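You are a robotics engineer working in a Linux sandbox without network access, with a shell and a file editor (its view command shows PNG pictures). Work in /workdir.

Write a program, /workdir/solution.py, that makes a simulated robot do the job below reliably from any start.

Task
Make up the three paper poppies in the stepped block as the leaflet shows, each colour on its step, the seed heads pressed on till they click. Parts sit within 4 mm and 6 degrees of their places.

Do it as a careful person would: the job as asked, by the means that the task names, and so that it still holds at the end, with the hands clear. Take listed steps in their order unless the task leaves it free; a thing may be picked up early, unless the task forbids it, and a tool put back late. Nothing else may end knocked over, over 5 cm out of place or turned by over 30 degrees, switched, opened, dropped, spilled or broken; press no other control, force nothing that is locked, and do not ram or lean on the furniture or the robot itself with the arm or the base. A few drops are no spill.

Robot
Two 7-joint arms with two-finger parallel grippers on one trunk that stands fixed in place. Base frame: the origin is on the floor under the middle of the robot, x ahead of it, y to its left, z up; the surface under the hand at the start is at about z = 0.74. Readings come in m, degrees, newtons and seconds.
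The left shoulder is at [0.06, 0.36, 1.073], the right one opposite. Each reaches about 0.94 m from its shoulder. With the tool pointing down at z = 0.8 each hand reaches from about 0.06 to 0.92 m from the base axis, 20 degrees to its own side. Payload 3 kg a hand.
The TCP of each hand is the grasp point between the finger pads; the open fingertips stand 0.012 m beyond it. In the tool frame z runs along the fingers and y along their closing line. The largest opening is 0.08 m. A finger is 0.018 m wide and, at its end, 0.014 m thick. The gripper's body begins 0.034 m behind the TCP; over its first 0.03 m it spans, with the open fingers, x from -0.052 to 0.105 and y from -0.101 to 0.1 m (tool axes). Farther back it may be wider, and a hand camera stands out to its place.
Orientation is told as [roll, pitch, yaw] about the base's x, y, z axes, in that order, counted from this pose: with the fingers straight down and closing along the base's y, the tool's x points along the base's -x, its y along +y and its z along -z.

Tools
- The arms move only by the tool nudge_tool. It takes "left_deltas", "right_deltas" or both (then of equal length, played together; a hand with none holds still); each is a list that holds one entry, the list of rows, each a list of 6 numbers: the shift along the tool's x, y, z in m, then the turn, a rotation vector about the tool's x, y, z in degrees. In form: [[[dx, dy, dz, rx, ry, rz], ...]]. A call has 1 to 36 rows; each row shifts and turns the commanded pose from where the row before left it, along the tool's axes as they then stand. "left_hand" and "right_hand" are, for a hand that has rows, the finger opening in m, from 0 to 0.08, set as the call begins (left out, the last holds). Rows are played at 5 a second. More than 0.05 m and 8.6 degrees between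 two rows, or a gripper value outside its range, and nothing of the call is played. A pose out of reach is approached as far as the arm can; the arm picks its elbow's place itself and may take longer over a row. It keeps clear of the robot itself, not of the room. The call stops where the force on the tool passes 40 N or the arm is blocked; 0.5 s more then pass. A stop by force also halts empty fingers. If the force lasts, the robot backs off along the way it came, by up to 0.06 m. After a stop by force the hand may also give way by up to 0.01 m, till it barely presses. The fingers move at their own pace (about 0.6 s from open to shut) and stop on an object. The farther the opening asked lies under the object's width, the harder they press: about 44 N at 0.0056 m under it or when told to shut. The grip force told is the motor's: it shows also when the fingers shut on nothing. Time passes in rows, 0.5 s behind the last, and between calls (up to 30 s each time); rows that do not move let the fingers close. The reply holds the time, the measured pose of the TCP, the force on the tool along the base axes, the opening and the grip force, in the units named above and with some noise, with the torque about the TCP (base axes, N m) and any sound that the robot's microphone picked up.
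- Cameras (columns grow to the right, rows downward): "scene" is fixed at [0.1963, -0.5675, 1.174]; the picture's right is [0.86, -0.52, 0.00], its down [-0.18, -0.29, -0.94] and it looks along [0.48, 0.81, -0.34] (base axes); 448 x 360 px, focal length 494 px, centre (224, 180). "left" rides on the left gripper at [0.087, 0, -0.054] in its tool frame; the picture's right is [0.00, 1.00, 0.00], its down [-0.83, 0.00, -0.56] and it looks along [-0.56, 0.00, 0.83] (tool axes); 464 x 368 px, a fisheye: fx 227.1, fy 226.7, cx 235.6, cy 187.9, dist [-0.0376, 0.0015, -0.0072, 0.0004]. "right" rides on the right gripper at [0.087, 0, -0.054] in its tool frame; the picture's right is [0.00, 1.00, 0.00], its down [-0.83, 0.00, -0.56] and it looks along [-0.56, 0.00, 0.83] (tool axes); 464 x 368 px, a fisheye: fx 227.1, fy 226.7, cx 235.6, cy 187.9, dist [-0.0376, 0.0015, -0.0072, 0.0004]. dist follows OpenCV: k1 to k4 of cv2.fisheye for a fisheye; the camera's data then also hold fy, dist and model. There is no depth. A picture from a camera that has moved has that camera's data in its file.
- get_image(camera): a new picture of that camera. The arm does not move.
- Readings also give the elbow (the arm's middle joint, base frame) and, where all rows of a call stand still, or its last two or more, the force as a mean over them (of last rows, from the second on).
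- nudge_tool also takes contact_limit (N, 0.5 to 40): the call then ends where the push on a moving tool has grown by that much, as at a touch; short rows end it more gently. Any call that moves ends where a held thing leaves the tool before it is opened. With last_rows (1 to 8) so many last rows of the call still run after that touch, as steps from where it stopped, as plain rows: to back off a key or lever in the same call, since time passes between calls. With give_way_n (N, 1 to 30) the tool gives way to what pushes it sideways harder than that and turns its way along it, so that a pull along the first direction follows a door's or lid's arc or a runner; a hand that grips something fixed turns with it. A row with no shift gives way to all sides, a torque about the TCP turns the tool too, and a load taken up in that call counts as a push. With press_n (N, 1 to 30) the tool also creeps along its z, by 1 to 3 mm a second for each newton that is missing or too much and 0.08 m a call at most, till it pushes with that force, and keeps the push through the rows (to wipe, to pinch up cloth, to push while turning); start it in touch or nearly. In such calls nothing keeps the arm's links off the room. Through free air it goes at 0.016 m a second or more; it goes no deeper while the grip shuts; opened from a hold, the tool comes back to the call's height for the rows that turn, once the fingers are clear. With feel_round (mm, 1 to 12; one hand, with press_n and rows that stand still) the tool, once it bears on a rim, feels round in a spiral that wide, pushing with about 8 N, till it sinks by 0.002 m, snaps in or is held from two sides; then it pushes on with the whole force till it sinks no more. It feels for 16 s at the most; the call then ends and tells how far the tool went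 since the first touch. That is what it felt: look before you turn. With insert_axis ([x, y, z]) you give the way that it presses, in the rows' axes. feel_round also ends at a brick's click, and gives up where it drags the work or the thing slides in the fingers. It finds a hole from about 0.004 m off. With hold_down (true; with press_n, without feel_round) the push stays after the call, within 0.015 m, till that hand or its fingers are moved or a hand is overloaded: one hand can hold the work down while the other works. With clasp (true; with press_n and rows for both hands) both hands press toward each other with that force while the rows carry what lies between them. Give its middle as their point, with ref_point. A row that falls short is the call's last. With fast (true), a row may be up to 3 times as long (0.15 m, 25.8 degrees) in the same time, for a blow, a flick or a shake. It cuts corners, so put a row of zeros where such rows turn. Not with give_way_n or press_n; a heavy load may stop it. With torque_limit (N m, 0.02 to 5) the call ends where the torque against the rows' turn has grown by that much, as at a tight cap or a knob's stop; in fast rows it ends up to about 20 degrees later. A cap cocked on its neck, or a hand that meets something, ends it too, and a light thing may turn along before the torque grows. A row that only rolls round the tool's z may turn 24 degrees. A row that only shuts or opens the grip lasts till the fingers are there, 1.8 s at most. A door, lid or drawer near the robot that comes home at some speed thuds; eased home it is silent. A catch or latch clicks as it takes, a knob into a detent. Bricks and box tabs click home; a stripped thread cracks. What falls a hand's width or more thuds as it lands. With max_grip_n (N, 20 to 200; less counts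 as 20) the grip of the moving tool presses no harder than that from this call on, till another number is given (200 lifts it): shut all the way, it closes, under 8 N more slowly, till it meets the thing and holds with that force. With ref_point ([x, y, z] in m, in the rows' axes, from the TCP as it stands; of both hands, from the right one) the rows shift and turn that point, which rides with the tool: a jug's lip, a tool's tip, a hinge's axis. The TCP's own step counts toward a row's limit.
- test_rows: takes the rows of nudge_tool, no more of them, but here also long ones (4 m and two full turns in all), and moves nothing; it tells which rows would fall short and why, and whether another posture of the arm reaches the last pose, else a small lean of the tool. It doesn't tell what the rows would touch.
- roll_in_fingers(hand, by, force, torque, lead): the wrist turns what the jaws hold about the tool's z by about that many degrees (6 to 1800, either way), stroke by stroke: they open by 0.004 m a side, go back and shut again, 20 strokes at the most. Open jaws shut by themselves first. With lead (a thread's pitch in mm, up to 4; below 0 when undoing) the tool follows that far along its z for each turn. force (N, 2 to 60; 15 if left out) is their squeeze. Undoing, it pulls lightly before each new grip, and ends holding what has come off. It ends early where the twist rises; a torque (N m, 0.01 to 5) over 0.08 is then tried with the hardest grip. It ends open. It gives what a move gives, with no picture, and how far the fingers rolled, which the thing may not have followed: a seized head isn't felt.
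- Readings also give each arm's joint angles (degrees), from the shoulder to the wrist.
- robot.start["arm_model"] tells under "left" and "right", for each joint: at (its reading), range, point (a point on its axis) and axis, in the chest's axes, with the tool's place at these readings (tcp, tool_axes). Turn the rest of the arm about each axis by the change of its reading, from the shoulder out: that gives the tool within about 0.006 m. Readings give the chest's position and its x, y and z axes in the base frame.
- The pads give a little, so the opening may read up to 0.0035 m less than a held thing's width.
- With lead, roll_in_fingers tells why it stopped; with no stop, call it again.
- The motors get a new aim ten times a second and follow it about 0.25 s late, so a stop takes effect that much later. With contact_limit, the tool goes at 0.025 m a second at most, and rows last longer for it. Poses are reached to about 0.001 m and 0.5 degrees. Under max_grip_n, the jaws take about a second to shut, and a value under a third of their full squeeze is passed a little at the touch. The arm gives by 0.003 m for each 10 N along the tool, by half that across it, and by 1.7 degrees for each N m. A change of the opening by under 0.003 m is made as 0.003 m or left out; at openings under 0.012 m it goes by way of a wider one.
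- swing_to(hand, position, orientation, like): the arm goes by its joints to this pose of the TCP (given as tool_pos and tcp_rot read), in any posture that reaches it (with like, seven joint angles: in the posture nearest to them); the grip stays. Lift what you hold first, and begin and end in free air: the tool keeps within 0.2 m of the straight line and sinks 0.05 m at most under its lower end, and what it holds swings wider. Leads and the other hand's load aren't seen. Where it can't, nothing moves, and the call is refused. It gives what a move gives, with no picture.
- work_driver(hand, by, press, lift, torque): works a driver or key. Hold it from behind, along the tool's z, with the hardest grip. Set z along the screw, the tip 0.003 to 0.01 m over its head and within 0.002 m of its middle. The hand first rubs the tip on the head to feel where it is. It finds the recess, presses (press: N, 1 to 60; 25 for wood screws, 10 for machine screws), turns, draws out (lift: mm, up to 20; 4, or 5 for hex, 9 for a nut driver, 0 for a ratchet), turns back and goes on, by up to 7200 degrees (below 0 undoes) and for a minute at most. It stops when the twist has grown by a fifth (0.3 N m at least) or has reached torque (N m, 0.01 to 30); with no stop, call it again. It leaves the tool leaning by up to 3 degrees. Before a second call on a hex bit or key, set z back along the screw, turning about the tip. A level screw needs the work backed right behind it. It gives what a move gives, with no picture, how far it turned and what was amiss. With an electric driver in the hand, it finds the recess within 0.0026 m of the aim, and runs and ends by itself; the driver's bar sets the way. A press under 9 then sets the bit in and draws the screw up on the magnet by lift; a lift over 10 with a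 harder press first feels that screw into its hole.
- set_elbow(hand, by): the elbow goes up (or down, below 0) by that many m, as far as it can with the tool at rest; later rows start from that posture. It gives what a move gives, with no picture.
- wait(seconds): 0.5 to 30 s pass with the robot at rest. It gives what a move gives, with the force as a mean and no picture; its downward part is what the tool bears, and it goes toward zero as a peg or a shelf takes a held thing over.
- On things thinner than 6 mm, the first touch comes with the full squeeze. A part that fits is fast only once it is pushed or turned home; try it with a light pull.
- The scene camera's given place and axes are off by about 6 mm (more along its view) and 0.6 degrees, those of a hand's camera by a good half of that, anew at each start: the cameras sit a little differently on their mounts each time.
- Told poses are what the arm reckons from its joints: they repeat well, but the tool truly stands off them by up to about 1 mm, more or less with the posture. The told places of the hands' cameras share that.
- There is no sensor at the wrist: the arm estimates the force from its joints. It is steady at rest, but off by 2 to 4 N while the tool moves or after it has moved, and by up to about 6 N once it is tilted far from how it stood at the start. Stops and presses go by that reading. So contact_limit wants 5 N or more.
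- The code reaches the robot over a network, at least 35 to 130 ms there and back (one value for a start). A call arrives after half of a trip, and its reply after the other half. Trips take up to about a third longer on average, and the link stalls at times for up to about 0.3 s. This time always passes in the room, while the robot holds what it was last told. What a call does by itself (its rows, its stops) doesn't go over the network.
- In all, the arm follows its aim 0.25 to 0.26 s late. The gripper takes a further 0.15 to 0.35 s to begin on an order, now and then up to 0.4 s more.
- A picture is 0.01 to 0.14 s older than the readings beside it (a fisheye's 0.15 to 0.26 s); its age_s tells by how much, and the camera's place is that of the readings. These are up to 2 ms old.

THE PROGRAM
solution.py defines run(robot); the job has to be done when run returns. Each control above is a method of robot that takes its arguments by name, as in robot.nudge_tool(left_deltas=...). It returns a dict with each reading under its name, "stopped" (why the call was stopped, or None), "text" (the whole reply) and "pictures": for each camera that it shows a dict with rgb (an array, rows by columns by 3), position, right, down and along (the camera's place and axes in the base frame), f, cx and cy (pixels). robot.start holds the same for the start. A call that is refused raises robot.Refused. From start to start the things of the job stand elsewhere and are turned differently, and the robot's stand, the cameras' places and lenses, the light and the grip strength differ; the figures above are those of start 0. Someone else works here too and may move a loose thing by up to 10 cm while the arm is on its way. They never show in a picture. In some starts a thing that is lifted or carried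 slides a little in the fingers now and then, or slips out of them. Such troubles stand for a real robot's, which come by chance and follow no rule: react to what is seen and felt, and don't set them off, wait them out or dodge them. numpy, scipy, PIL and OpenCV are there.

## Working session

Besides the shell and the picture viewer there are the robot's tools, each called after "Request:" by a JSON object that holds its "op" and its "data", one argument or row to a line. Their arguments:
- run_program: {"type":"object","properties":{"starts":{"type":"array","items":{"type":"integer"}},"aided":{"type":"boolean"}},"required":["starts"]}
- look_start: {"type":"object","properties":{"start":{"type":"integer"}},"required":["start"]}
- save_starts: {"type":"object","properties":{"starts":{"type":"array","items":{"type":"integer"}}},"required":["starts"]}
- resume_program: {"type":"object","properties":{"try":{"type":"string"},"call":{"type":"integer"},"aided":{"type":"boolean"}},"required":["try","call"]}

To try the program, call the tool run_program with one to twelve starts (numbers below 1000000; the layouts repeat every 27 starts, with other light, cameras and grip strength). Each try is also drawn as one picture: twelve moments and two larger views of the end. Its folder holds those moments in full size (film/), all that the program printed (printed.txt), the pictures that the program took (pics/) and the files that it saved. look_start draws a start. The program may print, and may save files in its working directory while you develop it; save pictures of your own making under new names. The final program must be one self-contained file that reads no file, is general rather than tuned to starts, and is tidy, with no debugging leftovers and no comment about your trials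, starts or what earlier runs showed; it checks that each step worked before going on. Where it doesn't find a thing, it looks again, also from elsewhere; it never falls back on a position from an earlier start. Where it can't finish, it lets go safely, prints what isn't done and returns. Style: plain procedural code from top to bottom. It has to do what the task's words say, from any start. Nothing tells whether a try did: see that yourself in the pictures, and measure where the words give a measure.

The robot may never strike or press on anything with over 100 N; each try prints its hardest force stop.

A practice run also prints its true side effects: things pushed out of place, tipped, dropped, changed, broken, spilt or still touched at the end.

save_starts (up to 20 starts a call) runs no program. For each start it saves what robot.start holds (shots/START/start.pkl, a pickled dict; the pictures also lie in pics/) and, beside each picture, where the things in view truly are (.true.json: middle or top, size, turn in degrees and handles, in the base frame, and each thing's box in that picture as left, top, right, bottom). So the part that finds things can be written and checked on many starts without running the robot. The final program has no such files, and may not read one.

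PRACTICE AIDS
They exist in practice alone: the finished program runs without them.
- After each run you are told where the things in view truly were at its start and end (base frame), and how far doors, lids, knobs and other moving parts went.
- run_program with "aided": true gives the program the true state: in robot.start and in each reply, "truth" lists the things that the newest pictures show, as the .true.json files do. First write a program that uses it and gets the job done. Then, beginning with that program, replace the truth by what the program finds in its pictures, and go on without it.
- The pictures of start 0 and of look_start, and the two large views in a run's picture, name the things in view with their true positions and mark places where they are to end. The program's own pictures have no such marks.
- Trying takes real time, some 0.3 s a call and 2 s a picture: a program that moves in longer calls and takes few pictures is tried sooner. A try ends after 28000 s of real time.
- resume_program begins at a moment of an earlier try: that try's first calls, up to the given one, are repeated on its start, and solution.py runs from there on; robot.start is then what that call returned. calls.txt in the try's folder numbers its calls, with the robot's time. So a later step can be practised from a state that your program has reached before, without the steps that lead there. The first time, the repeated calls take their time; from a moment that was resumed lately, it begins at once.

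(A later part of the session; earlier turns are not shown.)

```bash
cd /workdir/runs && grep -h 'hold ' 018_start*/log.txt | grep -v '^    t=' | cut -c1-170 | sort -k2,2 -s | head -130
```

```text
  hold collar m0.66 at [-0.3  0.1 18.3] change [ 0.   0.1 -0.2] 0.4deg est-true [-0.9 -0.1  0.2] tilt 0.4/0 yaw -72/107.0
  hold collar m0.65 at [ 0.2  0.1 18.9] change [-0.   0.1  0.4] 0.1deg est-true [-0.7 -0.7  0.7] tilt 0.0/0 yaw -147/32.0
  hold collar m0.77 at [-0.4  0.1 21.7] change [-0.1  0.1  1.8] 0.2deg est-true [-0.9  0.1  0.2] tilt 0.4/1 yaw 122/121.0
  hold collar m0.68 at [-0.   0.1 18.8] change [-0.2  0.1 -0.1] 0.1deg est-true [-1.  -0.5  0.7] tilt 0.3/0 yaw -63/117.0
  hold collar m0.63 at [ 0.1  0.2 19.5] change [-0.1  0.2  0.3] 0.1deg est-true [-0.1 -0.6  0.6] tilt 0.2/0 yaw 44/43.0
  hold collar m0.66 at [-0.2  0.1 19. ] change [-0.1  0.1 -0.1] 0.1deg est-true [-0.2 -0.4  0.5] tilt 0.1/0 yaw -48/133.0
  hold collar m0.73 at [ 0.1 -0.1 18.5] change [-0.1 -0.1 -0. ] 0.5deg est-true [-0.8  0.2  0.1] tilt 0.5/0 yaw -86/-87.0
  hold collar m0.60 at [-0.1  0.  19.2] change [-0.1  0.  -0. ] 0.2deg est-true [-0.4 -1.1 -0.2] tilt 0.2/0 yaw -159/-159.0
  hold collar m0.75 at [-0.2 -0.  19.4] change [-0.2 -0.   0.3] 0.3deg est-true [-0.3  0.2  0.9] tilt 0.3/0 yaw 110/109.0
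  hold collar m0.78 at [ 0.2  0.1 18.8] change [-0.2  0.1 -0. ] 0.2deg est-true [-0.2  0.6  0.2] tilt 0.2/0 yaw -70/109.0
  hold collar m0.63 at [ 0.1  0.1 18.8] change [-0.   0.1 -0.1] 0.3deg est-true [0.7 0.8 0.4] tilt 0.2/0 yaw -143/-144.0
  hold collar m0.66 at [ 0.  -0.1 19.1] change [-0.1 -0.1  0.1] 0.3deg est-true [-0.4  0.7  0.1] tilt 0.5/0 yaw -56/-55.0
  hold collar m0.76 at [-0.4  0.1 18.9] change [-0.2  0.1  0. ] 0.3deg est-true [-0.3  1.   1. ] tilt 0.3/0 yaw -67/112.0
  hold collar m0.67 at [ 0.4  0.1 18.8] change [-0.1  0.1 -0.1] 0.3deg est-true [0.5 0.3 1.3] tilt 0.1/0 yaw -140/-141.0
  hold collar m0.74 at [ 0.1  0.1 18.8] change [-0.1  0.1 -0.1] 0.2deg est-true [-0.3  0.7  0.8] tilt 0.5/0 yaw 128/127.0
  hold collar m0.76 at [ 0.3 -0.1 19. ] change [ 0.2 -0.1  0.1] 0.3deg est-true [-0.7  0.8  0.8] tilt 0.6/0 yaw -77/103.0
  hold collar m0.60 at [-0.1 -0.  18.9] change [-0.1 -0.  -0.1] 1.0deg est-true [0.1 1.1 0.5] tilt 1.0/0 yaw -144/34.0
  hold collar m0.60 at [-0.1 -0.  19.3] change [ 0. -0.  0.] 0.6deg est-true [-0.4  0.5 -0.5] tilt 0.6/1 yaw -54/-54.0
  hold head m0.70 at [4.3 0.  4.1] change [-0.1  0.  -0.5] 0.5deg est-true [-0.2 -2.8 -2.1] tilt 45.3/45 yaw 90/-89.0
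  hold head m1.00 at [-0.2 -0.1 30.5] change [-0.  -0.1 -0.1] 0.0deg est-true [-1.   0.3 -1. ] tilt 0.1/1 yaw 156/-56.0
  hold head m0.71 at [4.6 0.  4. ] change [-0.1  0.  -0.6] 0.4deg est-true [ 0.6 -3.  -1.3] tilt 45.3/45 yaw 90/-91.0
  hold head m0.44 at [4.5 0.  3.2] change [-0.   0.  -0.8] 0.1deg est-true [ 0.6 -0.1 -2.8] tilt 45.5/33 yaw 90/-77.0
  hold head m0.63 at [ 4.9 -0.1  4. ] change [-0.  -0.1 -0.4] 0.1deg est-true [ 0.3 -1.8 -0.5] tilt 44.9/45 yaw 90/-75.0
  hold head m1.00 at [-0.4 -0.  31.2] change [-0.  -0.   0.6] 0.1deg est-true [-1.   0.8 -0.2] tilt 0.3/0 yaw 111/-57.0
  hold head m0.66 at [ 5.1 -0.1  4.7] change [ 0.  -0.1  0. ] 0.1deg est-true [ 0.6 -2.3 -1.2] tilt 45.5/45 yaw 90/-104.0
  hold head m0.93 at [ 0.7 -0.  31.2] change [-0.  -0.   0.5] 0.1deg est-true [-1.7  0.1  0.3] tilt 0.2/0 yaw 70/-63.0
  hold head m0.62 at [ 4.9 -0.   4. ] change [-0.1 -0.  -0.8] 0.5deg est-true [ 1.  -3.  -0.9] tilt 45.7/45 yaw 90/-90.0
  hold head m0.98 at [ 0.4 -0.  30.8] change [-0.  -0.   0.4] 0.1deg est-true [-0.7  0.1  0.2] tilt 0.2/0 yaw 153/-53.0
  hold head m0.65 at [4.6 0.1 4.6] change [-0.1  0.1 -0.4] 0.2deg est-true [ 0.5 -1.2 -0.7] tilt 44.8/45 yaw 90/-96.0
  hold head m0.81 at [-0.1 -0.  31.7] change [-0.1 -0.   0.5] 0.1deg est-true [-1.8  0.5 -0.3] tilt 0.3/0 yaw 131/-36.0
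  hold head m0.56 at [4.2 0.1 4.7] change [-0.   0.1 -0.3] 0.2deg est-true [ 0.6 -1.  -0.6] tilt 45.4/46 yaw 90/-76.0
  hold head m1.00 at [ 0.3 -0.1 31.6] change [-0.  -0.1  0.6] 0.2deg est-true [-1.1  0.6 -0.9] tilt 0.1/0 yaw 134/-36.0
  hold head m0.80 at [ 4.2 -0.   4.1] change [-0.1 -0.  -0.7] 0.3deg est-true [ 0.2 -1.4 -1.2] tilt 45.3/45 yaw 90/-90.0
  hold head m0.91 at [ 0.2 -0.1 32.1] change [-0.  -0.1  1.1] 0.2deg est-true [-2.   2.2  0.1] tilt 0.1/1 yaw 156/-46.0
  hold head m0.56 at [4.3 0.1 3.9] change [-0.1  0.1 -1. ] 0.2deg est-true [-0.2 -2.5 -0.7] tilt 45.4/45 yaw 90/-90.0
  hold head m0.89 at [ 0.   0.  30.6] change [-0.1  0.  -0.7] 0.1deg est-true [-0.9  2.1 -0.4] tilt 0.3/0 yaw -77/-61.0
  hold head m0.56 at [4.  0.1 4.7] change [-0.   0.1 -0.4] 0.0deg est-true [-0.5 -1.9 -1.6] tilt 45.0/45 yaw 90/-85.0
  hold head m0.98 at [ 0.4 -0.1 31.3] change [-0.  -0.1  0.8] 0.2deg est-true [-1.2  2.1 -0.3] tilt 0.4/1 yaw 119/-57.0
  hold head m0.67 at [ 4.9 -0.1  5. ] change [-0.  -0.1 -0.1] 0.1deg est-true [-1.3 -1.3 -1.1] tilt 45.3/45 yaw 90/-78.0
  hold head m0.93 at [-0.   0.1 30.5] change [-0.   0.1  0.3] 0.0deg est-true [-1.4  1.9  0.1] tilt 0.2/0 yaw -5/-35.0
  hold head m0.57 at [ 5.2 -0.   4.4] change [-0.  -0.  -0.3] 0.0deg est-true [-0.6 -0.9 -0.9] tilt 45.1/45 yaw 90/-104.0
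  hold head m0.98 at [ 0.2  0.1 31.5] change [-0.   0.1  0.4] 0.1deg est-true [-0.8  1.7  0.8] tilt 0.2/0 yaw 72/-68.0
  hold head m0.59 at [ 4.3 -0.1  4.6] change [-0.  -0.1 -0.2] 0.0deg est-true [-1.3 -1.2 -1.4] tilt 44.8/45 yaw 90/-90.0
  hold head m0.95 at [ 0.1  0.  30.4] change [-0.1  0.  -0.4] 0.0deg est-true [-0.2  0.2 -0.5] tilt 0.1/0 yaw 116/-58.0
  hold head m0.56 at [4.  0.1 5.1] change [-0.   0.1 -0.1] 0.0deg est-true [ 0.1 -1.1 -0.8] tilt 44.9/45 yaw 90/-104.0
  hold head m0.96 at [ 0.3 -0.1 31.5] change [-0.  -0.1  0.9] 0.2deg est-true [-0.8  1.7 -0.2] tilt 0.2/0 yaw 104/-68.0
  hold head m0.62 at [4.3 0.1 4.6] change [-0.   0.1 -0.2] 0.2deg est-true [-0.6 -2.3 -0.9] tilt 45.2/45 yaw 90/-58.0
  hold head m1.00 at [ 0.3  0.  30.6] change [-0.   0.   0.4] 0.0deg est-true [-1.3  0.4 -0.6] tilt 0.0/0 yaw 136/-20.0
  hold head m0.69 at [ 4.5 -0.   4.6] change [-0.  -0.  -0.2] 0.1deg est-true [ 0.4 -1.4 -1.6] tilt 45.2/45 yaw 90/-91.0
  hold head m1.00 at [-0.2 -0.  30.8] change [-0.  -0.   0.5] 0.1deg est-true [-1.3  1.7 -0.6] tilt 0.3/0 yaw 106/-59.0
  hold head m0.98 at [-0.2 -0.1 31. ] change [-0.  -0.1  0.1] 0.0deg est-true [-1.6  1.6  0.1] tilt 0.1/0 yaw -175/-68.0
  hold head m0.83 at [-0.1  0.1 35.7] change [0.2 0.1 4.7] 0.6deg est-true [-1.1  2.1  0.1] tilt 0.6/1 yaw 111/-66.0
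  hold large pink m0.76 at [-1.   0.  31.1] change [-0.9  0.   0.6] 1.5deg est-true [-0.8  0.2 -0.1] tilt 1.4/0 yaw -85/-162.0
  hold large yellow m0.81 at [-0.7  0.1 31. ] change [-0.8  0.1  0.3] 1.2deg est-true [-0.4 -0.2 -0.2] tilt 1.2/0 yaw 130/-162.0
  hold large orange m0.69 at [-0.3 -0.3 29.3] change [-0.3 -0.3 -1.4] 0.2deg est-true [-0.9 -0.3  0.7] tilt 0.2/0 yaw 57/54.0
  hold large pink m0.83 at [ 0.1  0.1 30.6] change [ 0.1  0.1 -0.3] 0.4deg est-true [-0.4  0.3  1.1] tilt 0.5/1 yaw 60/58.0
  hold large yellow m0.81 at [-1.   0.  30.6] change [-0.9  0.   0.2] 0.5deg est-true [ 0.1 -0.8  0.2] tilt 0.6/0 yaw -155/58.0
  hold large orange m0.87 at [-0.7  0.1 31.5] change [-0.8  0.1  0.2] 0.8deg est-true [ 0.5 -0.4  0.1] tilt 0.8/0 yaw -11/-14.0
  hold large pink m0.84 at [-0.7  0.1 30.9] change [-0.5  0.1 -0.3] 0.9deg est-true [-0.5 -0.4 -0.2] tilt 1.1/0 yaw -71/-2.0
  hold large yellow m0.77 at [ 0.1 -0.1 29.5] change [ 0.2 -0.1 -1.1] 0.4deg est-true [0.1 0.7 0.1] tilt 0.5/0 yaw -70/-73.0
  hold large orange m0.81 at [-0.1  0.  30.6] change [-0.5  0.  -0.3] 0.6deg est-true [ 0.6 -0.2  0.1] tilt 0.7/0 yaw 74/-145.0
  hold large pink m0.73 at [-0.4  0.2 30.6] change [-0.4  0.2 -0.3] 0.2deg est-true [-0.1  1.   0. ] tilt 0.1/0 yaw -90/-95.0
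  hold large yellow m0.78 at [-0.7 -0.  29.4] change [-0.6 -0.  -1.2] 0.6deg est-true [-0.8  0.8 -0.3] tilt 0.5/0 yaw 52/-167.0
  hold large orange m0.78 at [-0.5 -0.  30.4] change [-0.3 -0.  -0.3] 0.3deg est-true [-0.7  0.9 -0.4] tilt 0.4/0 yaw -163/-23.0
  hold large pink m0.73 at [-0.3 -0.4 29.6] change [ 0.  -0.4 -1.2] 0.7deg est-true [-0.7  0.9  0.5] tilt 0.8/0 yaw 92/16.0
  hold large yellow m0.89 at [-0.3  0.  31.4] change [-0.3  0.   0.3] 0.8deg est-true [0.4 0.3 0.1] tilt 0.8/0 yaw 20/17.0
  hold large orange m0.83 at [-0.  -0.1 30.1] change [-0.4 -0.1 -0.9] 0.7deg est-true [-0.2  1.   0.7] tilt 0.9/0 yaw 90/-57.0
  hold large pink m0.77 at [ 0.2 -0.1 30.3] change [ 0.4 -0.1 -0.8] 0.8deg est-true [-0.8  1.3  0.9] tilt 0.9/0 yaw -161/-20.0
  hold large yellow m0.83 at [-0.4  0.1 30.8] change [-0.2  0.1 -0.3] 0.6deg est-true [-0.1  1.  -0.6] tilt 0.6/1 yaw 55/-92.0
  hold large orange m0.85 at [-0.6 -0.2 31.1] change [-0.1 -0.2  0.2] 0.5deg est-true [-0.5  0.7 -0.8] tilt 0.6/0 yaw -159/123.0
  hold small pink m0.55 at [-0.7 -0.  29.8] change [ 0.  -0.   0.4] 0.1deg est-true [ 0.1 -0.3 -0.8] tilt 0.1/0 yaw -89/89.0
  hold small yellow m0.52 at [-0.1 -0.  29.1] change [-0.  -0.   0.1] 0.2deg est-true [0.3 0.3 0.5] tilt 0.2/0 yaw 93/-2.0
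  hold small orange m0.64 at [ 0.2 -0.1 28.9] change [-0.1 -0.1  0. ] 0.3deg est-true [-0.8  0.   0. ] tilt 0.4/0 yaw -88/87.0
  hold small pink m0.43 at [ 0.   0.1 29.1] change [-0.   0.1  0.6] 0.0deg est-true [-0.6 -0.3  0.1] tilt 0.2/0 yaw 10/4.0
  hold small yellow m0.57 at [ 0.3  0.2 29.1] change [0.  0.2 0.6] 0.4deg est-true [-0.6  0.1  0.9] tilt 0.4/0 yaw 9/-88.0
  hold small orange m0.52 at [-0.9  0.2 28.8] change [-0.1  0.2  0.4] 0.1deg est-true [-0.4 -0.3 -0.2] tilt 0.2/0 yaw 100/3.0
  hold small pink m0.44 at [-0.  -0.1 29.3] change [-0.1 -0.1  0.6] 0.5deg est-true [ 0.3 -1.  -1.2] tilt 0.6/0 yaw -108/70.0
  hold small yellow m0.49 at [-0.2 -0.1 28.7] change [-0.1 -0.1 -0.3] 0.2deg est-true [-0.4  0.4 -0. ] tilt 0.1/0 yaw 73/-21.0
  hold small orange m0.51 at [-0.3 -0.1 29. ] change [-0.2 -0.1  0.1] 0.6deg est-true [-0.1  0.3 -0. ] tilt 0.8/0 yaw 74/-111.0
  hold small pink m0.52 at [ 0.1 -0.2 29.5] change [ 0.2 -0.2 -0.1] 0.6deg est-true [-0.3  0.7  0. ] tilt 0.7/0 yaw 3/-5.0
  hold small yellow m0.40 at [-0.6  0.1 29.4] change [-0.2  0.1  0.1] 0.5deg est-true [-0.1  1.1  0.1] tilt 0.6/0 yaw 178/-97.0
  hold small orange m0.47 at [ 0.4 -0.1 28.6] change [-0.1 -0.1 -0.5] 0.1deg est-true [-1.   1.5 -0.1] tilt 0.1/0 yaw -1/83.0
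  hold small pink m0.42 at [-0.3  0.1 28.2] change [-0.1  0.1 -0.2] 0.2deg est-true [0.5 0.4 0.9] tilt 0.3/0 yaw -89/86.0
  hold small yellow m0.49 at [-0.5 -0.1 28.2] change [-0.1 -0.1 -0.7] 0.1deg est-true [0.8 1.6 1.2] tilt 0.2/0 yaw 5/-3.0
  hold small orange m0.59 at [-0.3  0.2 28.6] change [-0.2  0.2 -0.2] 0.2deg est-true [0.  1.1 0.2] tilt 0.3/0 yaw 96/-2.0
  hold small pink m0.41 at [ 0.  -0.  28.6] change [-0.1 -0.  -0.2] 0.0deg est-true [-0.3  0.8 -0.2] tilt 0.2/0 yaw 1/177.0
  hold small yellow m0.38 at [-0.1 -0.1 29.4] change [-0.1 -0.1  0.1] 0.2deg est-true [-0.1  0.5 -0. ] tilt 0.4/0 yaw 1/176.0
  hold small orange m0.46 at [-0.4 -0.1 29.2] change [-0.  -0.1  0.2] 0.2deg est-true [-0.5  0.1 -0.7] tilt 0.4/0 yaw -87/-4.0
  hold stem m0.95 at [ 37.2  -0.1 104.5] change [-1.9 -0.1  0.7] 1.2deg est-true [-1.2  0.9  0.6] tilt 1.2/1 yaw -12/-94.0
  hold stem m1.00 at [ 37.6   0.2 104. ] change [-1.   0.2  0.1] 0.7deg est-true [-1.4  0.5  0.5] tilt 0.9/1 yaw -27/-109.0
  hold stem m0.98 at [50.3  0.  98.8] change [-1.6  0.   1.3] 1.1deg est-true [-2.2  0.1  0.9] tilt 1.1/1 yaw 18/-64.0
  hold stem m0.94 at [ 36.6  -0.1 104.4] change [-0.5 -0.1 -0.3] 0.4deg est-true [-1.8  0.1  0.5] tilt 0.5/1 yaw -23/-108.0
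  hold stem m0.99 at [ 37.3  -0.  104.3] change [-0.4 -0.   0.1] 0.4deg est-true [-1.1 -0.1  0.6] tilt 0.5/1 yaw 7/-78.0
  hold stem m0.99 at [49.8 -0.1 98.2] change [-0.4 -0.1  0.1] 0.4deg est-true [-1.1 -0.   0.5] tilt 0.5/1 yaw -8/-92.0
  hold stem m0.96 at [-41.8  -1.  103.5] change [-0.5 -1.  -0.7] 0.6deg est-true [0.1 0.7 0.6] tilt 0.5/1 yaw 59/-32.0
  hold stem m0.99 at [ 19.7  -0.2 109. ] change [-0.5 -0.2 -0.3] 0.4deg est-true [-1.6  0.4  0.2] tilt 0.2/1 yaw -76/-167.0
  hold stem m0.99 at [ -2.4  -0.3 110.7] change [-0.1 -0.3 -0.4] 0.2deg est-true [-0.9  0.5  0.5] tilt 0.4/1 yaw -61/-152.0
  hold stem m0.99 at [-40.    0.  103.2] change [-0.8  0.  -0.4] 0.5deg est-true [-0.1  1.3 -0.2] tilt 0.6/1 yaw 44/-59.0
  hold stem m1.00 at [-40.1  -0.9 103.3] change [-0.5 -0.9 -0.2] 0.5deg est-true [-0.2  0.9 -0.4] tilt 0.5/0 yaw 59/-43.0
  hold stem m1.00 at [ 20.9  -0.1 108.3] change [-0.7 -0.1 -0.4] 0.5deg est-true [-1.7  0.6 -0.1] tilt 0.7/0 yaw -31/-133.0
  hold stem m1.00 at [-66.5  -0.5  88. ] change [ 0.7 -0.5  0.7] 0.5deg est-true [-0.2  0.4 -0.5] tilt 0.8/1 yaw 62/-26.0
  hold stem m0.99 at [ 37.7  -0.4 104.1] change [-0.5 -0.4  0.1] 0.5deg est-true [-1.   1.4 -0. ] tilt 0.5/1 yaw -73/-160.0
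  hold stem m1.00 at [ 20.4  -0.1 108.8] change [-0.7 -0.1 -0.2] 0.5deg est-true [-0.8  0.8  0.5] tilt 0.5/1 yaw -43/-131.0
  hold stem m1.00 at [ 20.5  -0.2 109.1] change [-0.5 -0.2 -0.2] 0.4deg est-true [-2.   1.8  0.9] tilt 0.3/1 yaw 2/-76.0
  hold stem m0.99 at [ 36.9  -0.5 104.5] change [-0.4 -0.5  0.1] 0.4deg est-true [-2.5  1.5  0.3] tilt 0.5/1 yaw 2/-77.0
  hold stem m0.99 at [51.5  0.3 97.8] change [-1.1  0.3  0.7] 0.8deg est-true [-1.5  1.  -0.3] tilt 0.9/1 yaw 2/-77.0
```

```bash
cd /workdir/runs && awk '/PUT head/{c++} c==2' 018_start8/log.txt | head -45 | cut -c1-200; echo; awk '/PUT head/{c++} c==1' 018_start1/log.txt | head -45 | cut -c1-200; grep -h -B1 -A6 "heard: snap" 018_start[347]/log.txt | cut -c1-160 | grep -E 'snap|set_fingers'
```

```text
PUT head 1 call 330
    t=747 l n=14 move [ 709.3  288.5 1028.8] [0.1, -0.1, -43.4] F [1.7, -1.2, -0.2] op 0.0167  
    t=750 l n=3 move [709.6 288.7 950. ] [0.0, 0.0, -43.0] F [0.1, -1.3, -0.8] op 0.0167  
  pic 103 left
    t=751 l n=3 move [742.9 325.2 949.5] [0.0, 0.0, -43.0] F [0.9, -1.3, -0.7] op 0.0167  
  pic 104 left
  hold head m1.00 at [ 0.3  0.  30.6] change [-0.   0.   0.4] 0.0deg est-true [-1.3  0.4 -0.6] tilt 0.0/0 yaw 136/-20.0
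  mouth m0.92 [725.7 308.3 894.5] off nominal [0.2 0.3 1. ]
    t=752 l n=2 move [726.3 307.9 940.4] [0.0, 0.0, -43.0] F [1.1, -1.0, -1.2] op 0.0167  
    t=753 l n=3 move [726.1 308.  928.5] [0.0, 0.0, -43.0] F [0.9, -1.2, 0.9] op 0.0167  
    t=755 l n=4 feel_to [726.6 307.9 919.2] [0.0, 0.0, -43.0] F [2.0, -1.6, 0.9] op 0.0167  
  feel short [ 0.7 -0.2  0.1]
    t=756 l n=4 push [726.5 307.8 917.4] [0.0, 0.0, -43.0] F [2.0, -2.3, 0.9] op 0.0167  
    t=758 l n=4 push [726.5 307.8 917.2] [0.0, 0.0, -43.0] F [1.9, -2.3, 2.9] op 0.0167  
    t=759 l n=4 push [726.6 308.5 916.9] [0.1, -0.1, -43.0] F [1.4, -1.6, 6.3] op 0.0167  
    t=761 l n=4 push [726.7 308.  916.9] [0.1, -0.1, -43.0] F [0.4, -1.5, 7.9] op 0.0167  
    t=762 l n=4 push [726.6 307.5 916.9] [0.1, -0.2, -43.0] F [0.9, -1.6, 9.3] op 0.0167  
    t=764 l n=4 push [727.2 308.3 916.8] [0.2, -0.2, -43.0] F [0.8, -1.3, 10.5] op 0.0167  
    t=765 l n=4 push [726.6 307.7 915.8] [0.2, -0.2, -43.0] F [0.3, -1.0, 12.9] op 0.0167  ['heard: snap']
    t=766 l n=5 push [726.  307.6 915.7] [0.1, -0.1, -43.0] F [0.6, -1.1, 9.8] op 0.0167  
    t=768 l n=5 push [726.5 308.3 915.9] [-0.1, -0.1, -43.0] F [-0.1, -2.2, 5.7] op 0.0167  
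    t=770 l n=5 push [726.4 308.3 916. ] [-0.1, 0.0, -43.0] F [0.3, -2.2, 2.4] op 0.0167  
    t=772 l n=7 set_fingers [726.4 308.4 916.1] [-0.1, 0.0, -43.0] F [-0.1, -1.5, 2.0] op 0.0217  
    t=774 l n=6 move [725.8 307.8 960.5] [-0.1, 0.0, -43.0] F [2.3, -1.0, -2.6] op 0.022  ['heard: thud']
  pic 105 left
  seated? head est-true [-4.5 94.  10. ] tilt 0.0/0 yaw 114/-68.0
TROUBLE the head does not sit on the yellow flower match 0.0
    t=776 l n=6 recover [ 726.   307.8 1029. ] [-0.1, 0.0, -43.0] F [0.7, -2.1, -1.6] op 0.022  
    t=777 r n=2 recover [ 420.1 -499.6 1049.6] [0.1, 0.0, 0.1] F [1.3, -0.4, 1.2] op 0.0342  
SURVEY
    t=780 l n=9 move [ 419.5  301.3 1049.3] [-0.2, -0.1, -0.1] F [1.7, -1.6, -0.7] op 0.022  
  pic 106 left
    t=782 l n=8 move [ 420.2  550.3 1049.9] [-0.2, 0.0, -0.1] F [1.7, -1.8, -1.4] op 0.022  
  pic 107 left
    t=787 l n=10 move [ 740.7  549.5 1049.8] [0.0, 0.1, -0.1] F [0.8, -1.5, -2.0] op 0.022  
  pic 108 left
    t=792 l n=25 move [ 790.6  419.8 1049.1] [-0.1, 0.1, -179.9] F [0.3, 0.3, -1.0] op 0.022  
  pic 109 left
    t=795 l n=9 move [ 779.   139.5 1049.3] [-0.2, 0.0, 179.8] F [1.8, -0.4, -0.9] op 0.022  
  pic 110 left
    t=802 l n=25 move [ 699.5  200.3 1049.9] [-0.1, 0.2, -0.1] F [2.2, -0.5, -0.8] op 0.022  
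  pic 111 left
    t=804 l n=9 move [ 418.8   79.2 1050.6] [0.0, 0.1, -0.1] F [0.8, -0.9, -1.6] op 0.022  
  pic 112 left
    t=808 l n=12 move [ 419.   499.4 1050.8] [0.1, 0.2, 0.2] F [0.8, -1.2, -1.0] op 0.022  

PUT head 2 call 248
    t=549 l n=12 move [ 606.5  201.8 1030.1] [0.2, -0.2, -57.0] F [-1.6, -0.9, -1.3] op 0.0167  
    t=552 l n=4 move [606.1 202.6 939.4] [0.1, -0.2, -56.5] F [-0.3, 0.3, -0.7] op 0.0167  
  pic 86 left
    t=553 l n=3 move [647.9 229.5 939. ] [0.1, -0.2, -56.5] F [-0.8, -1.2, -1.3] op 0.0167  
  pic 87 left
  hold head m1.00 at [-0.2 -0.1 30.5] change [-0.  -0.1 -0.1] 0.0deg est-true [-1.   0.3 -1. ] tilt 0.1/1 yaw 156/-56.0
  mouth m0.96 [625.9 216.2 882.5] off nominal [-1.2  0.2  0.3]
    t=554 l n=2 move [626.4 215.8 928.6] [0.1, -0.2, -56.5] F [0.5, 0.1, -1.2] op 0.0167  
    t=555 l n=3 move [626.3 216.9 917.7] [0.1, -0.2, -56.5] F [0.4, -0.5, -0.8] op 0.0167  
    t=556 l n=2 move [625.9 216.8 917.4] [0.1, 0.1, -56.8] F [-0.1, -0.3, -0.9] op 0.0167  
    t=558 l n=4 feel_to [625.8 216.1 906.8] [0.1, 0.1, -56.8] F [-0.7, 0.6, 1.0] op 0.0167  
  feel short [-0.1 -0.4 -0.1]
    t=559 l n=4 push [625.9 216.2 905.7] [0.1, 0.1, -56.8] F [-0.4, 0.5, 1.0] op 0.0167  
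    t=560 l n=4 push [626.1 215.7 905.1] [0.1, 0.0, -56.8] F [-0.6, 1.2, 3.5] op 0.0167  
    t=562 l n=4 push [626.1 216.2 905. ] [0.2, 0.0, -56.8] F [-0.4, 0.9, 5.8] op 0.0167  
    t=563 l n=4 push [625.9 216.  904.8] [0.2, -0.1, -56.8] F [0.3, -0.3, 8.8] op 0.0167  
    t=565 l n=4 push [626.5 215.6 904.7] [0.2, -0.2, -56.8] F [0.5, -0.3, 10.1] op 0.0167  
    t=566 l n=4 push [626.4 215.7 904.3] [0.3, -0.2, -56.8] F [0.5, -0.3, 12.0] op 0.0167  
    t=567 l n=4 push [625.6 216.6 903.3] [0.2, -0.2, -56.8] F [0.1, -0.7, 12.3] op 0.0167  
    t=569 l n=4 push [625.4 216.6 902.2] [0.3, -0.2, -56.8] F [-0.3, -0.8, 13.9] op 0.0167  
    t=570 l n=4 push [626.3 216.3 901.2] [0.2, -0.2, -56.8] F [-2.2, -0.2, 13.6] op 0.0167  ['heard: snap']
    t=572 l n=5 push [626.1 216.4 901.2] [0.2, -0.2, -56.8] F [-2.5, -0.3, 11.4] op 0.0167  
    t=574 l n=5 push [625.5 215.9 901.2] [0.2, -0.1, -56.8] F [0.5, 0.1, 8.1] op 0.0167  
    t=575 l n=5 push [625.2 216.3 901.3] [0.2, -0.1, -56.8] F [0.5, -1.0, 3.8] op 0.0167  
    t=578 l n=7 set_fingers [625.2 216.3 901.5] [0.2, 0.0, -56.8] F [0.5, -0.3, -1.2] op 0.0197  
    t=580 l n=6 move [625.5 216.1 944.9] [0.2, 0.0, -56.8] F [-0.4, -0.4, -3.0] op 0.0197  
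  pic 88 left
  seated? head est-true [  1.1   0.1 -44.3] tilt 0.0/1 yaw 68/-56.0
TROUBLE the head does not sit on the pink flower match 0.0
    t=582 l n=7 recover [ 625.5  216.4 1029.4] [0.2, 0.0, -56.8] F [0.6, 0.7, -1.6] op 0.0197  
    t=583 r n=2 recover [ 420.8 -499.8 1052.2] [-0.2, 0.2, 0.2] F [-1.2, 2.0, -0.4] op 0.034  
SURVEY
    t=585 l n=10 move [ 420.4  299.8 1050.1] [-0.1, 0.0, 0.0] F [0.9, -0.8, -1.9] op 0.0197  
  pic 89 left
    t=588 l n=8 move [ 419.6  550.5 1050.2] [0.1, 0.3, 0.2] F [-0.7, 0.2, -2.0] op 0.0197  
  pic 90 left
    t=593 l n=10 move [ 739.4  550.3 1050.3] [0.1, 0.3, 0.2] F [-0.5, -1.5, -2.0] op 0.0197  
  pic 91 left
    t=599 l n=25 move [ 789.3  420.  1049.8] [0.0, -0.1, 179.8] F [1.0, -1.0, -0.9] op 0.02  
  pic 92 left
    t=601 l n=9 move [ 780.1  139.7 1049.4] [0.0, -0.2, 179.9] F [0.1, -1.1, -1.1] op 0.02  
  pic 93 left
    t=608 l n=25 move [ 699.5  200.  1049.7] [-0.1, -0.4, -0.1] F [0.5, -1.6, -2.2] op 0.02  
  pic 94 left
    t=722 l n=4 push [684.6 136.  905.2] [0.2, 0.1, -68.3] F [1.0, 0.1, 14.6] op 0.0168  ['heard: snap']
    t=729 l n=7 set_fingers [684.3 136.1 905.1] [0.3, 0.3, -68.3] F [1.5, 0.6, 2.3] op 0.0222  
    t=805 l n=4 push [673.9 229.4 917.1] [0.2, -0.6, -52.7] F [0.3, 1.1, 16.4] op 0.0168  ['heard: snap']
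    t=814 l n=7 set_fingers [672.9 228.9 917.8] [0.1, -0.2, -52.7] F [1.0, 1.6, 0.4] op 0.0219  
    t=889 l n=4 push [660.6 321.3 927.6] [0.3, -0.6, -52.6] F [1.5, 1.4, 15.3] op 0.0165  ['heard: snap']
    t=896 l n=7 set_fingers [660.5 322.  928.6] [0.1, 0.0, -52.6] F [1.2, 1.0, 4.2] op 0.0222  
    t=714 l n=4 push [718.2 443.9 905.5] [0.3, -0.4, -30.9] F [-0.3, 0.9, 14.0] op 0.0168  ['heard: snap']
    t=723 l n=7 set_fingers [716.6 444.3 905.9] [0.0, 0.0, -30.9] F [-1.6, -1.8, 1.4] op 0.0218  
    t=791 l n=4 push [692.4 352.8 916.9] [0.3, 0.2, -46.0] F [-1.0, -0.8, 15.0] op 0.0168  ['heard: snap']
    t=800 l n=7 set_fingers [691.6 352.7 917.6] [-0.2, 0.5, -46.0] F [0.3, -1.7, 0.6] op 0.0218  
    t=885 l n=4 push [667.7 264.2 930.1] [0.2, -0.5, -45.7] F [-1.1, -0.8, 15.0] op 0.0164  ['heard: snap']
    t=892 l n=7 set_fingers [665.9 264.5 929.7] [0.1, -0.2, -45.7] F [-0.5, -0.5, 1.8] op 0.0224  
    t=640 l n=4 push [567.1 388.9 904.9] [0.2, -0.4, -43.2] F [0.3, -1.0, 11.3] op 0.0169  ['heard: snap']
    t=647 l n=7 set_fingers [566.2 389.  905.7] [-0.1, 0.0, -42.7] F [2.1, 0.2, -1.9] op 0.0218  
    t=715 l n=4 push [570.8 293.6 918. ] [0.1, -0.1, -57.7] F [1.7, 1.8, 12.5] op 0.0169  ['heard: snap']
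    t=722 l n=7 set_fingers [569.2 292.9 917.7] [0.2, 0.1, -58.2] F [1.7, 1.0, -1.3] op 0.0218  
    t=791 l n=4 push [573.5 198.9 927.4] [0.2, -0.3, -57.7] F [2.1, 1.8, 12.3] op 0.0166  ['heard: snap']
    t=799 l n=7 set_fingers [572.9 198.8 929.8] [0.0, -0.1, -57.7] F [0.8, 1.7, -1.4] op 0.0216  
```

```bash
cd /workdir && grep -h 'before release' runs/018_start*/log.txt; ls runs/018_start8 | head; cat runs/018_start8/printed.txt | head -40; python3 - <<'E'
import sys; sys.path.insert(0,'tmp')
import json,glob
f=sorted(glob.glob('shots/0/pics/*.true.json'))
print(f)
print(open(f[0]).read()[:3500])
E
```

```text
  before release est-true [-0.6  0.4  0.5] tilt 0.2/0 yaw -67/112.0
  before release est-true [-0.5 -0.5  0.4] tilt 0.1/0 yaw -140/39.0
  before release est-true [-1.  -0.2  0.4] tilt 0.1/1 yaw 128/128.0
  before release est-true [-0.4 -0.1  1.3] tilt 0.1/0 yaw -63/116.0
  before release est-true [ 0.  -0.7  0.5] tilt 0.1/0 yaw 44/43.0
  before release est-true [ 0.3 -0.9  0.9] tilt 0.1/0 yaw -48/134.0
  before release est-true [-0.1 -0.4  0.9] tilt 0.1/0 yaw -86/-87.0
  before release est-true [-0.3 -0.1 -0.1] tilt 0.3/1 yaw -159/-159.0
  before release est-true [ 0.4 -0.8 -0.1] tilt 0.2/4 yaw 109/100.0
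  before release est-true [-0.1  1.1  0.4] tilt 0.2/0 yaw -71/108.0
  before release est-true [-0.1  0.  -0.7] tilt 0.2/1 yaw -144/-150.0
  before release est-true [-1.   1.1  0.4] tilt 0.1/0 yaw -56/-55.0
  before release est-true [0.4 0.4 1.4] tilt 0.2/0 yaw -68/111.0
  before release est-true [0.5 0.3 1.2] tilt 0.2/0 yaw -141/-142.0
  before release est-true [0.8 0.2 0. ] tilt 0.6/4 yaw 127/117.0
  before release est-true [-1.   0.3  0.1] tilt 0.1/0 yaw -68/112.0
  before release est-true [0.1 0.7 0.4] tilt 0.3/0 yaw -141/37.0
  before release est-true [-0.2  0.1 -0.5] tilt 0.1/2 yaw -53/-54.0
calls.txt
film
film.png
log.txt
p001.pkl
p002.pkl
p003.pkl
p004.pkl
p005.pkl
p006.pkl
the head does not sit on the yellow flower; trying again
the yellow flower is not where it was; trying again
the yellow flower is not where it was; trying again
the yellow flower is not where it was; trying again
Not done: the head of the yellow flower and what comes after it.
cpu 46 pics 215 calls 498
['shots/0/pics/000_left.true.json', 'shots/0/pics/000_right.true.json', 'shots/0/pics/000_scene.true.json']
{"time_s": 0.0, "things": [{"name": "stepped block", "centre": [0.649, 0.236, 0.767], "size": [0.282, 0.072, 0.054], "yaw": -93.0, "tilt": 0, "foot_top_z": [0.74, 0.794], "box": [141, 178, 280, 228]}, {"name": "poppy stem", "centre": [0.783, 0.013, 0.814], "size": [0.016, 0.016, 0.137], "yaw": -85.0, "tilt": 0, "foot_top_z": [0.746, 0.883]}, {"name": "leaf collar", "centre": [0.482, 0.094, 0.751], "size": [0.088, 0.024, 0.021], "yaw": -173.0, "tilt": 0, "foot_top_z": [0.74, 0.761], "box": [117, 105, 142, 150]}, {"name": "large orange petal cup", "centre": [0.643, 0.011, 0.754], "size": [0.084, 0.08, 0.029], "yaw": 101.0, "tilt": 0, "foot_top_z": [0.74, 0.769], "box": [96, 184, 127, 214]}, {"name":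 "small orange petal cup", "centre": [0.758, 0.451, 0.753], "size": [0.058, 0.055, 0.027], "yaw": -163.0, "tilt": 0, "foot_top_z": [0.74, 0.767], "box": [289, 227, 312, 247]}, {"name": "poppy stem", "centre": [0.787, -0.038, 0.814], "size": [0.016, 0.016, 0.137], "yaw": -85.0, "tilt": 0, "foot_top_z": [0.746, 0.883], "box": [95, 238, 120, 278]}, {"name": "leaf collar", "centre": [0.545, 0.006, 0.751], "size": [0.088, 0.024, 0.021], "yaw": 119.0, "tilt": 0, "foot_top_z": [0.74, 0.761], "box": [89, 147, 112, 171]}, {"name": "large yellow petal cup", "centre": [0.441, 0.45, 0.754], "size": [0.084, 0.08, 0.029], "yaw": 124.0, "tilt": 0, "foot_top_z": [0.74, 0.769], "box": [302, 81, 351, 132]}, {"name": "small yellow petal cup", "centre": [0.538, 0.256, 0.753], "size": [0.058, 0.055, 0.027], "yaw": 4.0, "tilt": 0, "foot_top_z": [0.74, 0.767], "box": [199, 140, 230, 169]}, {"name": "poppy stem", "centre": [0.792, -0.09, 0.814], "size": [0.016, 0.016, 0.137], "yaw": -85.0, "tilt": 0, "foot_top_z": [0.746, 0.883], "box": [80, 237, 107, 277]}, {"name": "leaf collar", "centre": [0.408, 0.226, 0.751], "size": [0.088, 0.024, 0.021], "yaw": 86.0, "tilt": 0, "foot_top_z": [0.74, 0.761], "box": [168, 72, 221, 92]}, {"name": "large pink petal cup", "centre": [0.647, 0.482, 0.754], "size": [0.084, 0.08, 0.029], "yaw": 48.0, "tilt": 0, "foot_top_z": [0.74, 0.769], "box": [305, 187, 340, 217]}, {"name": "small pink petal cup", "centre": [0.766, 0.222, 0.753], "size": [0.058, 0.055, 0.027], "yaw": -37.0, "tilt": 0, "foot_top_z": [0.74, 0.767], "box": [193, 229, 217, 249]}, {"name": "seed head", "centre": [0.523, 0.334, 0.749], "size": [0.018, 0.018, 0.031], "yaw": 15.0, "tilt": 90, "foot_top_z": [0.74, 0.758], "box": [252, 133, 264, 152]}, {"name": "seed head", "centre": [0.505, 0.157, 0.749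], "size": [0.018, 0.018, 0.031], "yaw": 93.0, "tilt": 90, "foot_top_z": [0.74, 0.758], "box": [153, 130, 171, 142]}, {"name": "seed head", "centre": [0.551, -0.087, 0.749], "size": [0.018, 0.018, 0.031], "yaw": -5.0, "tilt": 90, "foot_top_z": [0.74, 0.758], "box": [68, 155, 78, 170]}]}
```

```bash
cd /workdir && grep -v '^    t=\|^  pic' runs/018_start6/log.txt | cut -c1-200 | head -90; cat runs/018_start6/printed.txt
```

```text
SURVEY
SURVEYED 15 of 15 [array([-1.2,  1.7,  2.2]), array([ 1.8,  3.4, -0.1])]
TAKE head at [565.3 114.3 749. ] build=False [(4.0, 'l', -22, 0), (4.0, 'l', -122, 0), (4.0, 'r', 58, 0)]
  close head v1 m0.79 moved [-0.2  0.7  0.1] est-true [-0.3  0.5  0.1] tilt 90.0/90 yaw 137/138.0
  feel short [ 0.4  0.2 -0.2]
  close head v2 m0.74 moved [ 0.  -0.1  0.2] est-true [-0.4  0.3  0.3] tilt 90.0/90 yaw 138/138.0
DOWN head
  feel short [ 0.   0.2 -0.1]
  close head v1 m0.13 moved [ 6.1 -0.8  0. ] est-true [-0.1  1.1  0.3] tilt 90.0/90 yaw 112/22.0
TAKE small yellow at [781.4 151.2 739.6] build=False [(2.2, 'l', -30, 0), (2.0, 'l', -30, 12), (1.6, 'l', -15, 12)]
  close small yellow v1 m0.61 moved [-0.8  0.2  0.3] est-true [-1.4  0.4  0.5] tilt 0.0/0 yaw 108/-79.0
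  feel short [-0.4 -0.1  0. ]
  close small yellow v2 m0.89 moved [ 0.1 -0.   0.3] est-true [-1.4  0.3  0.8] tilt 0.0/0 yaw 108/-79.0
DOWN small yellow
  feel short [ 0.7  0.3 -0.1]
  close small yellow v1 m0.60 moved [ 0.4 -0.5 -0.1] est-true [-0.6  0.5  0.6] tilt 0.0/0 yaw 62/-124.0
TAKE small pink at [655.3  33.4 739.7] build=False [(4.0, 'l', -75, 0), (4.0, 'l', -90, 0), (4.0, 'l', -105, 0)]
  close small pink v1 m0.63 moved [0.5 1.  0.2] est-true [-0.2  0.5  0.3] tilt 0.0/0 yaw 105/11.0
  feel short [-0.2  0.2  0.2]
  close small pink v2 m0.87 moved [ 0.4 -0.1  0.1] est-true [0.2 0.4 0.4] tilt 0.0/0 yaw 105/11.0
DOWN small pink
  feel short [-0.2  0.3  0.1]
  close small pink v1 m0.60 moved [-0.2 -0.1 -0.1] est-true [-0.2  0.9  0.3] tilt 0.0/0 yaw 104/11.0
TAKE stem at [783.3 -45.6 745.9] build=True [(2.1, 'l', -150, 22), (1.9, 'l', 30, 22), (1.7, 'l', -165, 38)]
  close stem v1 m0.66 moved [-1.6  2.8  0. ] est-true [0.6 1.8 0.4] tilt 0.4/0 yaw -0/-103.0
  feel short [0.5 0.5 0.4]
  close stem v2 m0.64 moved [-0.2 -0.3  0.2] est-true [0.6 1.5 0.6] tilt 0.4/0 yaw -0/-103.0
PUT stem 2 call 72
  hold stem m0.99 at [-40.    0.  103.2] change [-0.8  0.  -0.4] 0.5deg est-true [-0.1  1.3 -0.2] tilt 0.6/1 yaw 44/-59.0
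  mouth m1.00 [678.8 131.5 769.1] off nominal [-0.1  0.1 -0. ]
  feel short [ 0.5 -1.   2.6]
  seated? stem est-true [-0.2  2.4 -1.4] tilt 0.0/0 yaw -91/-61.0
  seated m0.92
TAKE stem at [792.4   7.6 745.9] build=True [(2.6, 'l', -150, 22), (2.5, 'l', 30, 22), (2.3, 'l', -150, 30)]
  close stem v1 m0.62 moved [-0.2  0.4  0. ] est-true [0.4 1.6 0.5] tilt 0.3/0 yaw -0/-103.0
  feel short [0.3 0.3 0. ]
  close stem v2 m0.64 moved [-0.  -0.6  0.1] est-true [0.6 1.  0.6] tilt 0.4/0 yaw -0/-103.0
PUT stem 1 call 89
  hold stem m1.00 at [-40.1  -0.9 103.3] change [-0.5 -0.9 -0.2] 0.5deg est-true [-0.2  0.9 -0.4] tilt 0.5/0 yaw 59/-43.0
  mouth m1.00 [679.7 225.3 781.1] off nominal [-0.2  0.2 -0. ]
  feel short [ 0.3 -0.1 24.3]
  feel short [-0.5  0.3  0.3]
  seated? stem est-true [-0.1  1.  -1.4] tilt 0.0/0 yaw -91/-44.0
  seated m0.88
TAKE head at [862.5 -56.3 749. ] build=False [(-1.5, 'r', -150, 30), (-2.1, 'r', -150, 38)]
TROUBLE the head is not where it was match 0.0
SURVEY
SURVEYED 13 of 13 [array([-1.2,  1.7,  2.2]), array([ 1.8,  3.4, -0.1])]
TAKE stem at [804.2  59.  746. ] build=True [(3.2, 'l', 0, 12), (3.1, 'l', 15, 12), (3.0, 'l', -15, 12)]
  close stem v1 m0.67 moved [-2.7 -1.7  0. ] est-true [-1.8  0.5  0.5] tilt 0.3/0 yaw -0/-103.0
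  feel short [-0.3  0.3 -0.5]
  close stem v2 m0.71 moved [ 0.5 -0.2 -0.1] est-true [-1.6  0.2  0.4] tilt 0.5/0 yaw -0/-103.0
PUT stem 0 call 140
  hold stem m1.00 at [ 20.9  -0.1 108.3] change [-0.7 -0.1 -0.4] 0.5deg est-true [-1.7  0.6 -0.1] tilt 0.7/0 yaw -31/-133.0
  mouth m1.00 [680.7 318.1 793. ] off nominal [-0.4  0.3 -0. ]
  feel short [0.7 0.3 0.7]
  seated? stem est-true [-0.8 -0.2 -1.5] tilt 0.0/0 yaw -91/-134.0
  seated m0.94
TAKE collar at [502.1 240.8 739.8] build=True [(4.0, 'l', -85, 0), (3.0, 'l', -100, 0), (2.2, 'l', 80, 0)]
  close collar v1 m0.92 moved [1.2 1.1 0.1] est-true [ 0.3  0.9 -0.1] tilt 0.0/0 yaw -100/80.0
  feel short [-0.3 -0.2  0.1]
  close collar v2 m0.87 moved [-0.2  0.2  0.3] est-true [0.2 1.1 0.2] tilt 0.0/0 yaw -100/80.0
PUT collar 2 call 155
  hold collar m0.78 at [ 0.2  0.1 18.8] change [-0.2  0.1 -0. ] 0.2deg est-true [-0.2  0.6  0.2] tilt 0.2/0 yaw -70/109.0
  mouth m0.90 [679.  130.1 882. ] off nominal [ 0.6  0.3 -0. ]
  feel short [ 0.  -0.1  0.4]
  before release est-true [-0.1  1.1  0.4] tilt 0.2/0 yaw -71/108.0
  seated? collar est-true [-0.6  0.9 -1. ] tilt 0.0/0 yaw -71/108.0
  seated m0.72
TAKE collar at [462.3  75.  739.5] build=True [(3.9, 'l', -84, 0), (3.8, 'l', -99, 0), (2.9, 'l', -114, 0)]
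  close collar v1 m0.93 moved [0.2 1.7 0.6] est-true [-0.4  0.8  0. ] tilt 0.0/0 yaw -99/-99.0
  feel short [ 0.2 -0.1 -0. ]
  close collar v2 m0.91 moved [0.1 0.1 0.2] est-true [-0.3  0.9  0.2] tilt 0.0/0 yaw -99/-99.0
PUT collar 1 call 170
  hold collar m0.63 at [ 0.1  0.1 18.8] change [-0.   0.1 -0.1] 0.3deg est-true [0.7 0.8 0.4] tilt 0.2/0 yaw -143/-144.0
  mouth m0.91 [680.3 223.9 894. ] off nominal [ 0.6  0.  -0.1]
  feel short [-0.  -0.4 22.6]
  feel short [-0.4  0.2 -0.7]
  before release est-true [-0.1  0.  -0.7] tilt 0.2/1 yaw -144/-150.0
  seated? collar est-true [-1.2 -0.2 -1. ] tilt 0.0/0 yaw -144/-150.0
  seated m0.74
TAKE collar at [522.4 332.9 739.9] build=True [(3.9, 'l', 11, 0), (3.9, 'l', 26, 0), (3.8, 'l', 41, 0)]
  close collar v1 m0.91 moved [-0.   0.6  0.3] est-true [-0.7 -0.5  0.2] tilt 0.0/0 yaw 26/26.0
  feel short [ 0.2 -0.1 -0.2]
  close collar v2 m0.89 moved [-0.1  0.1 -0.1] est-true [-0.7 -0.3  0.1] tilt 0.0/0 yaw 26/26.0
PUT collar 0 call 189
  hold collar m0.66 at [ 0.  -0.1 19.1] change [-0.1 -0.1  0.1] 0.3deg est-true [-0.4  0.7  0.1] tilt 0.5/0 yaw -56/-55.0
  mouth m0.92 [681.4 318.2 906. ] off nominal [ 0.3  0.4 -0. ]
  feel short [-0.4 -0.1  0.4]
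  before release est-true [-1.   1.1  0.4] tilt 0.1/0 yaw -56/-55.0
the head is not where it was; trying again
no head is within reach; trying again
no head is within reach; trying again
no head is within reach; trying again
no head is within reach; trying again
Not done: the head of the orange flower and what comes after it.
cpu 53 pics 166 calls 418
```

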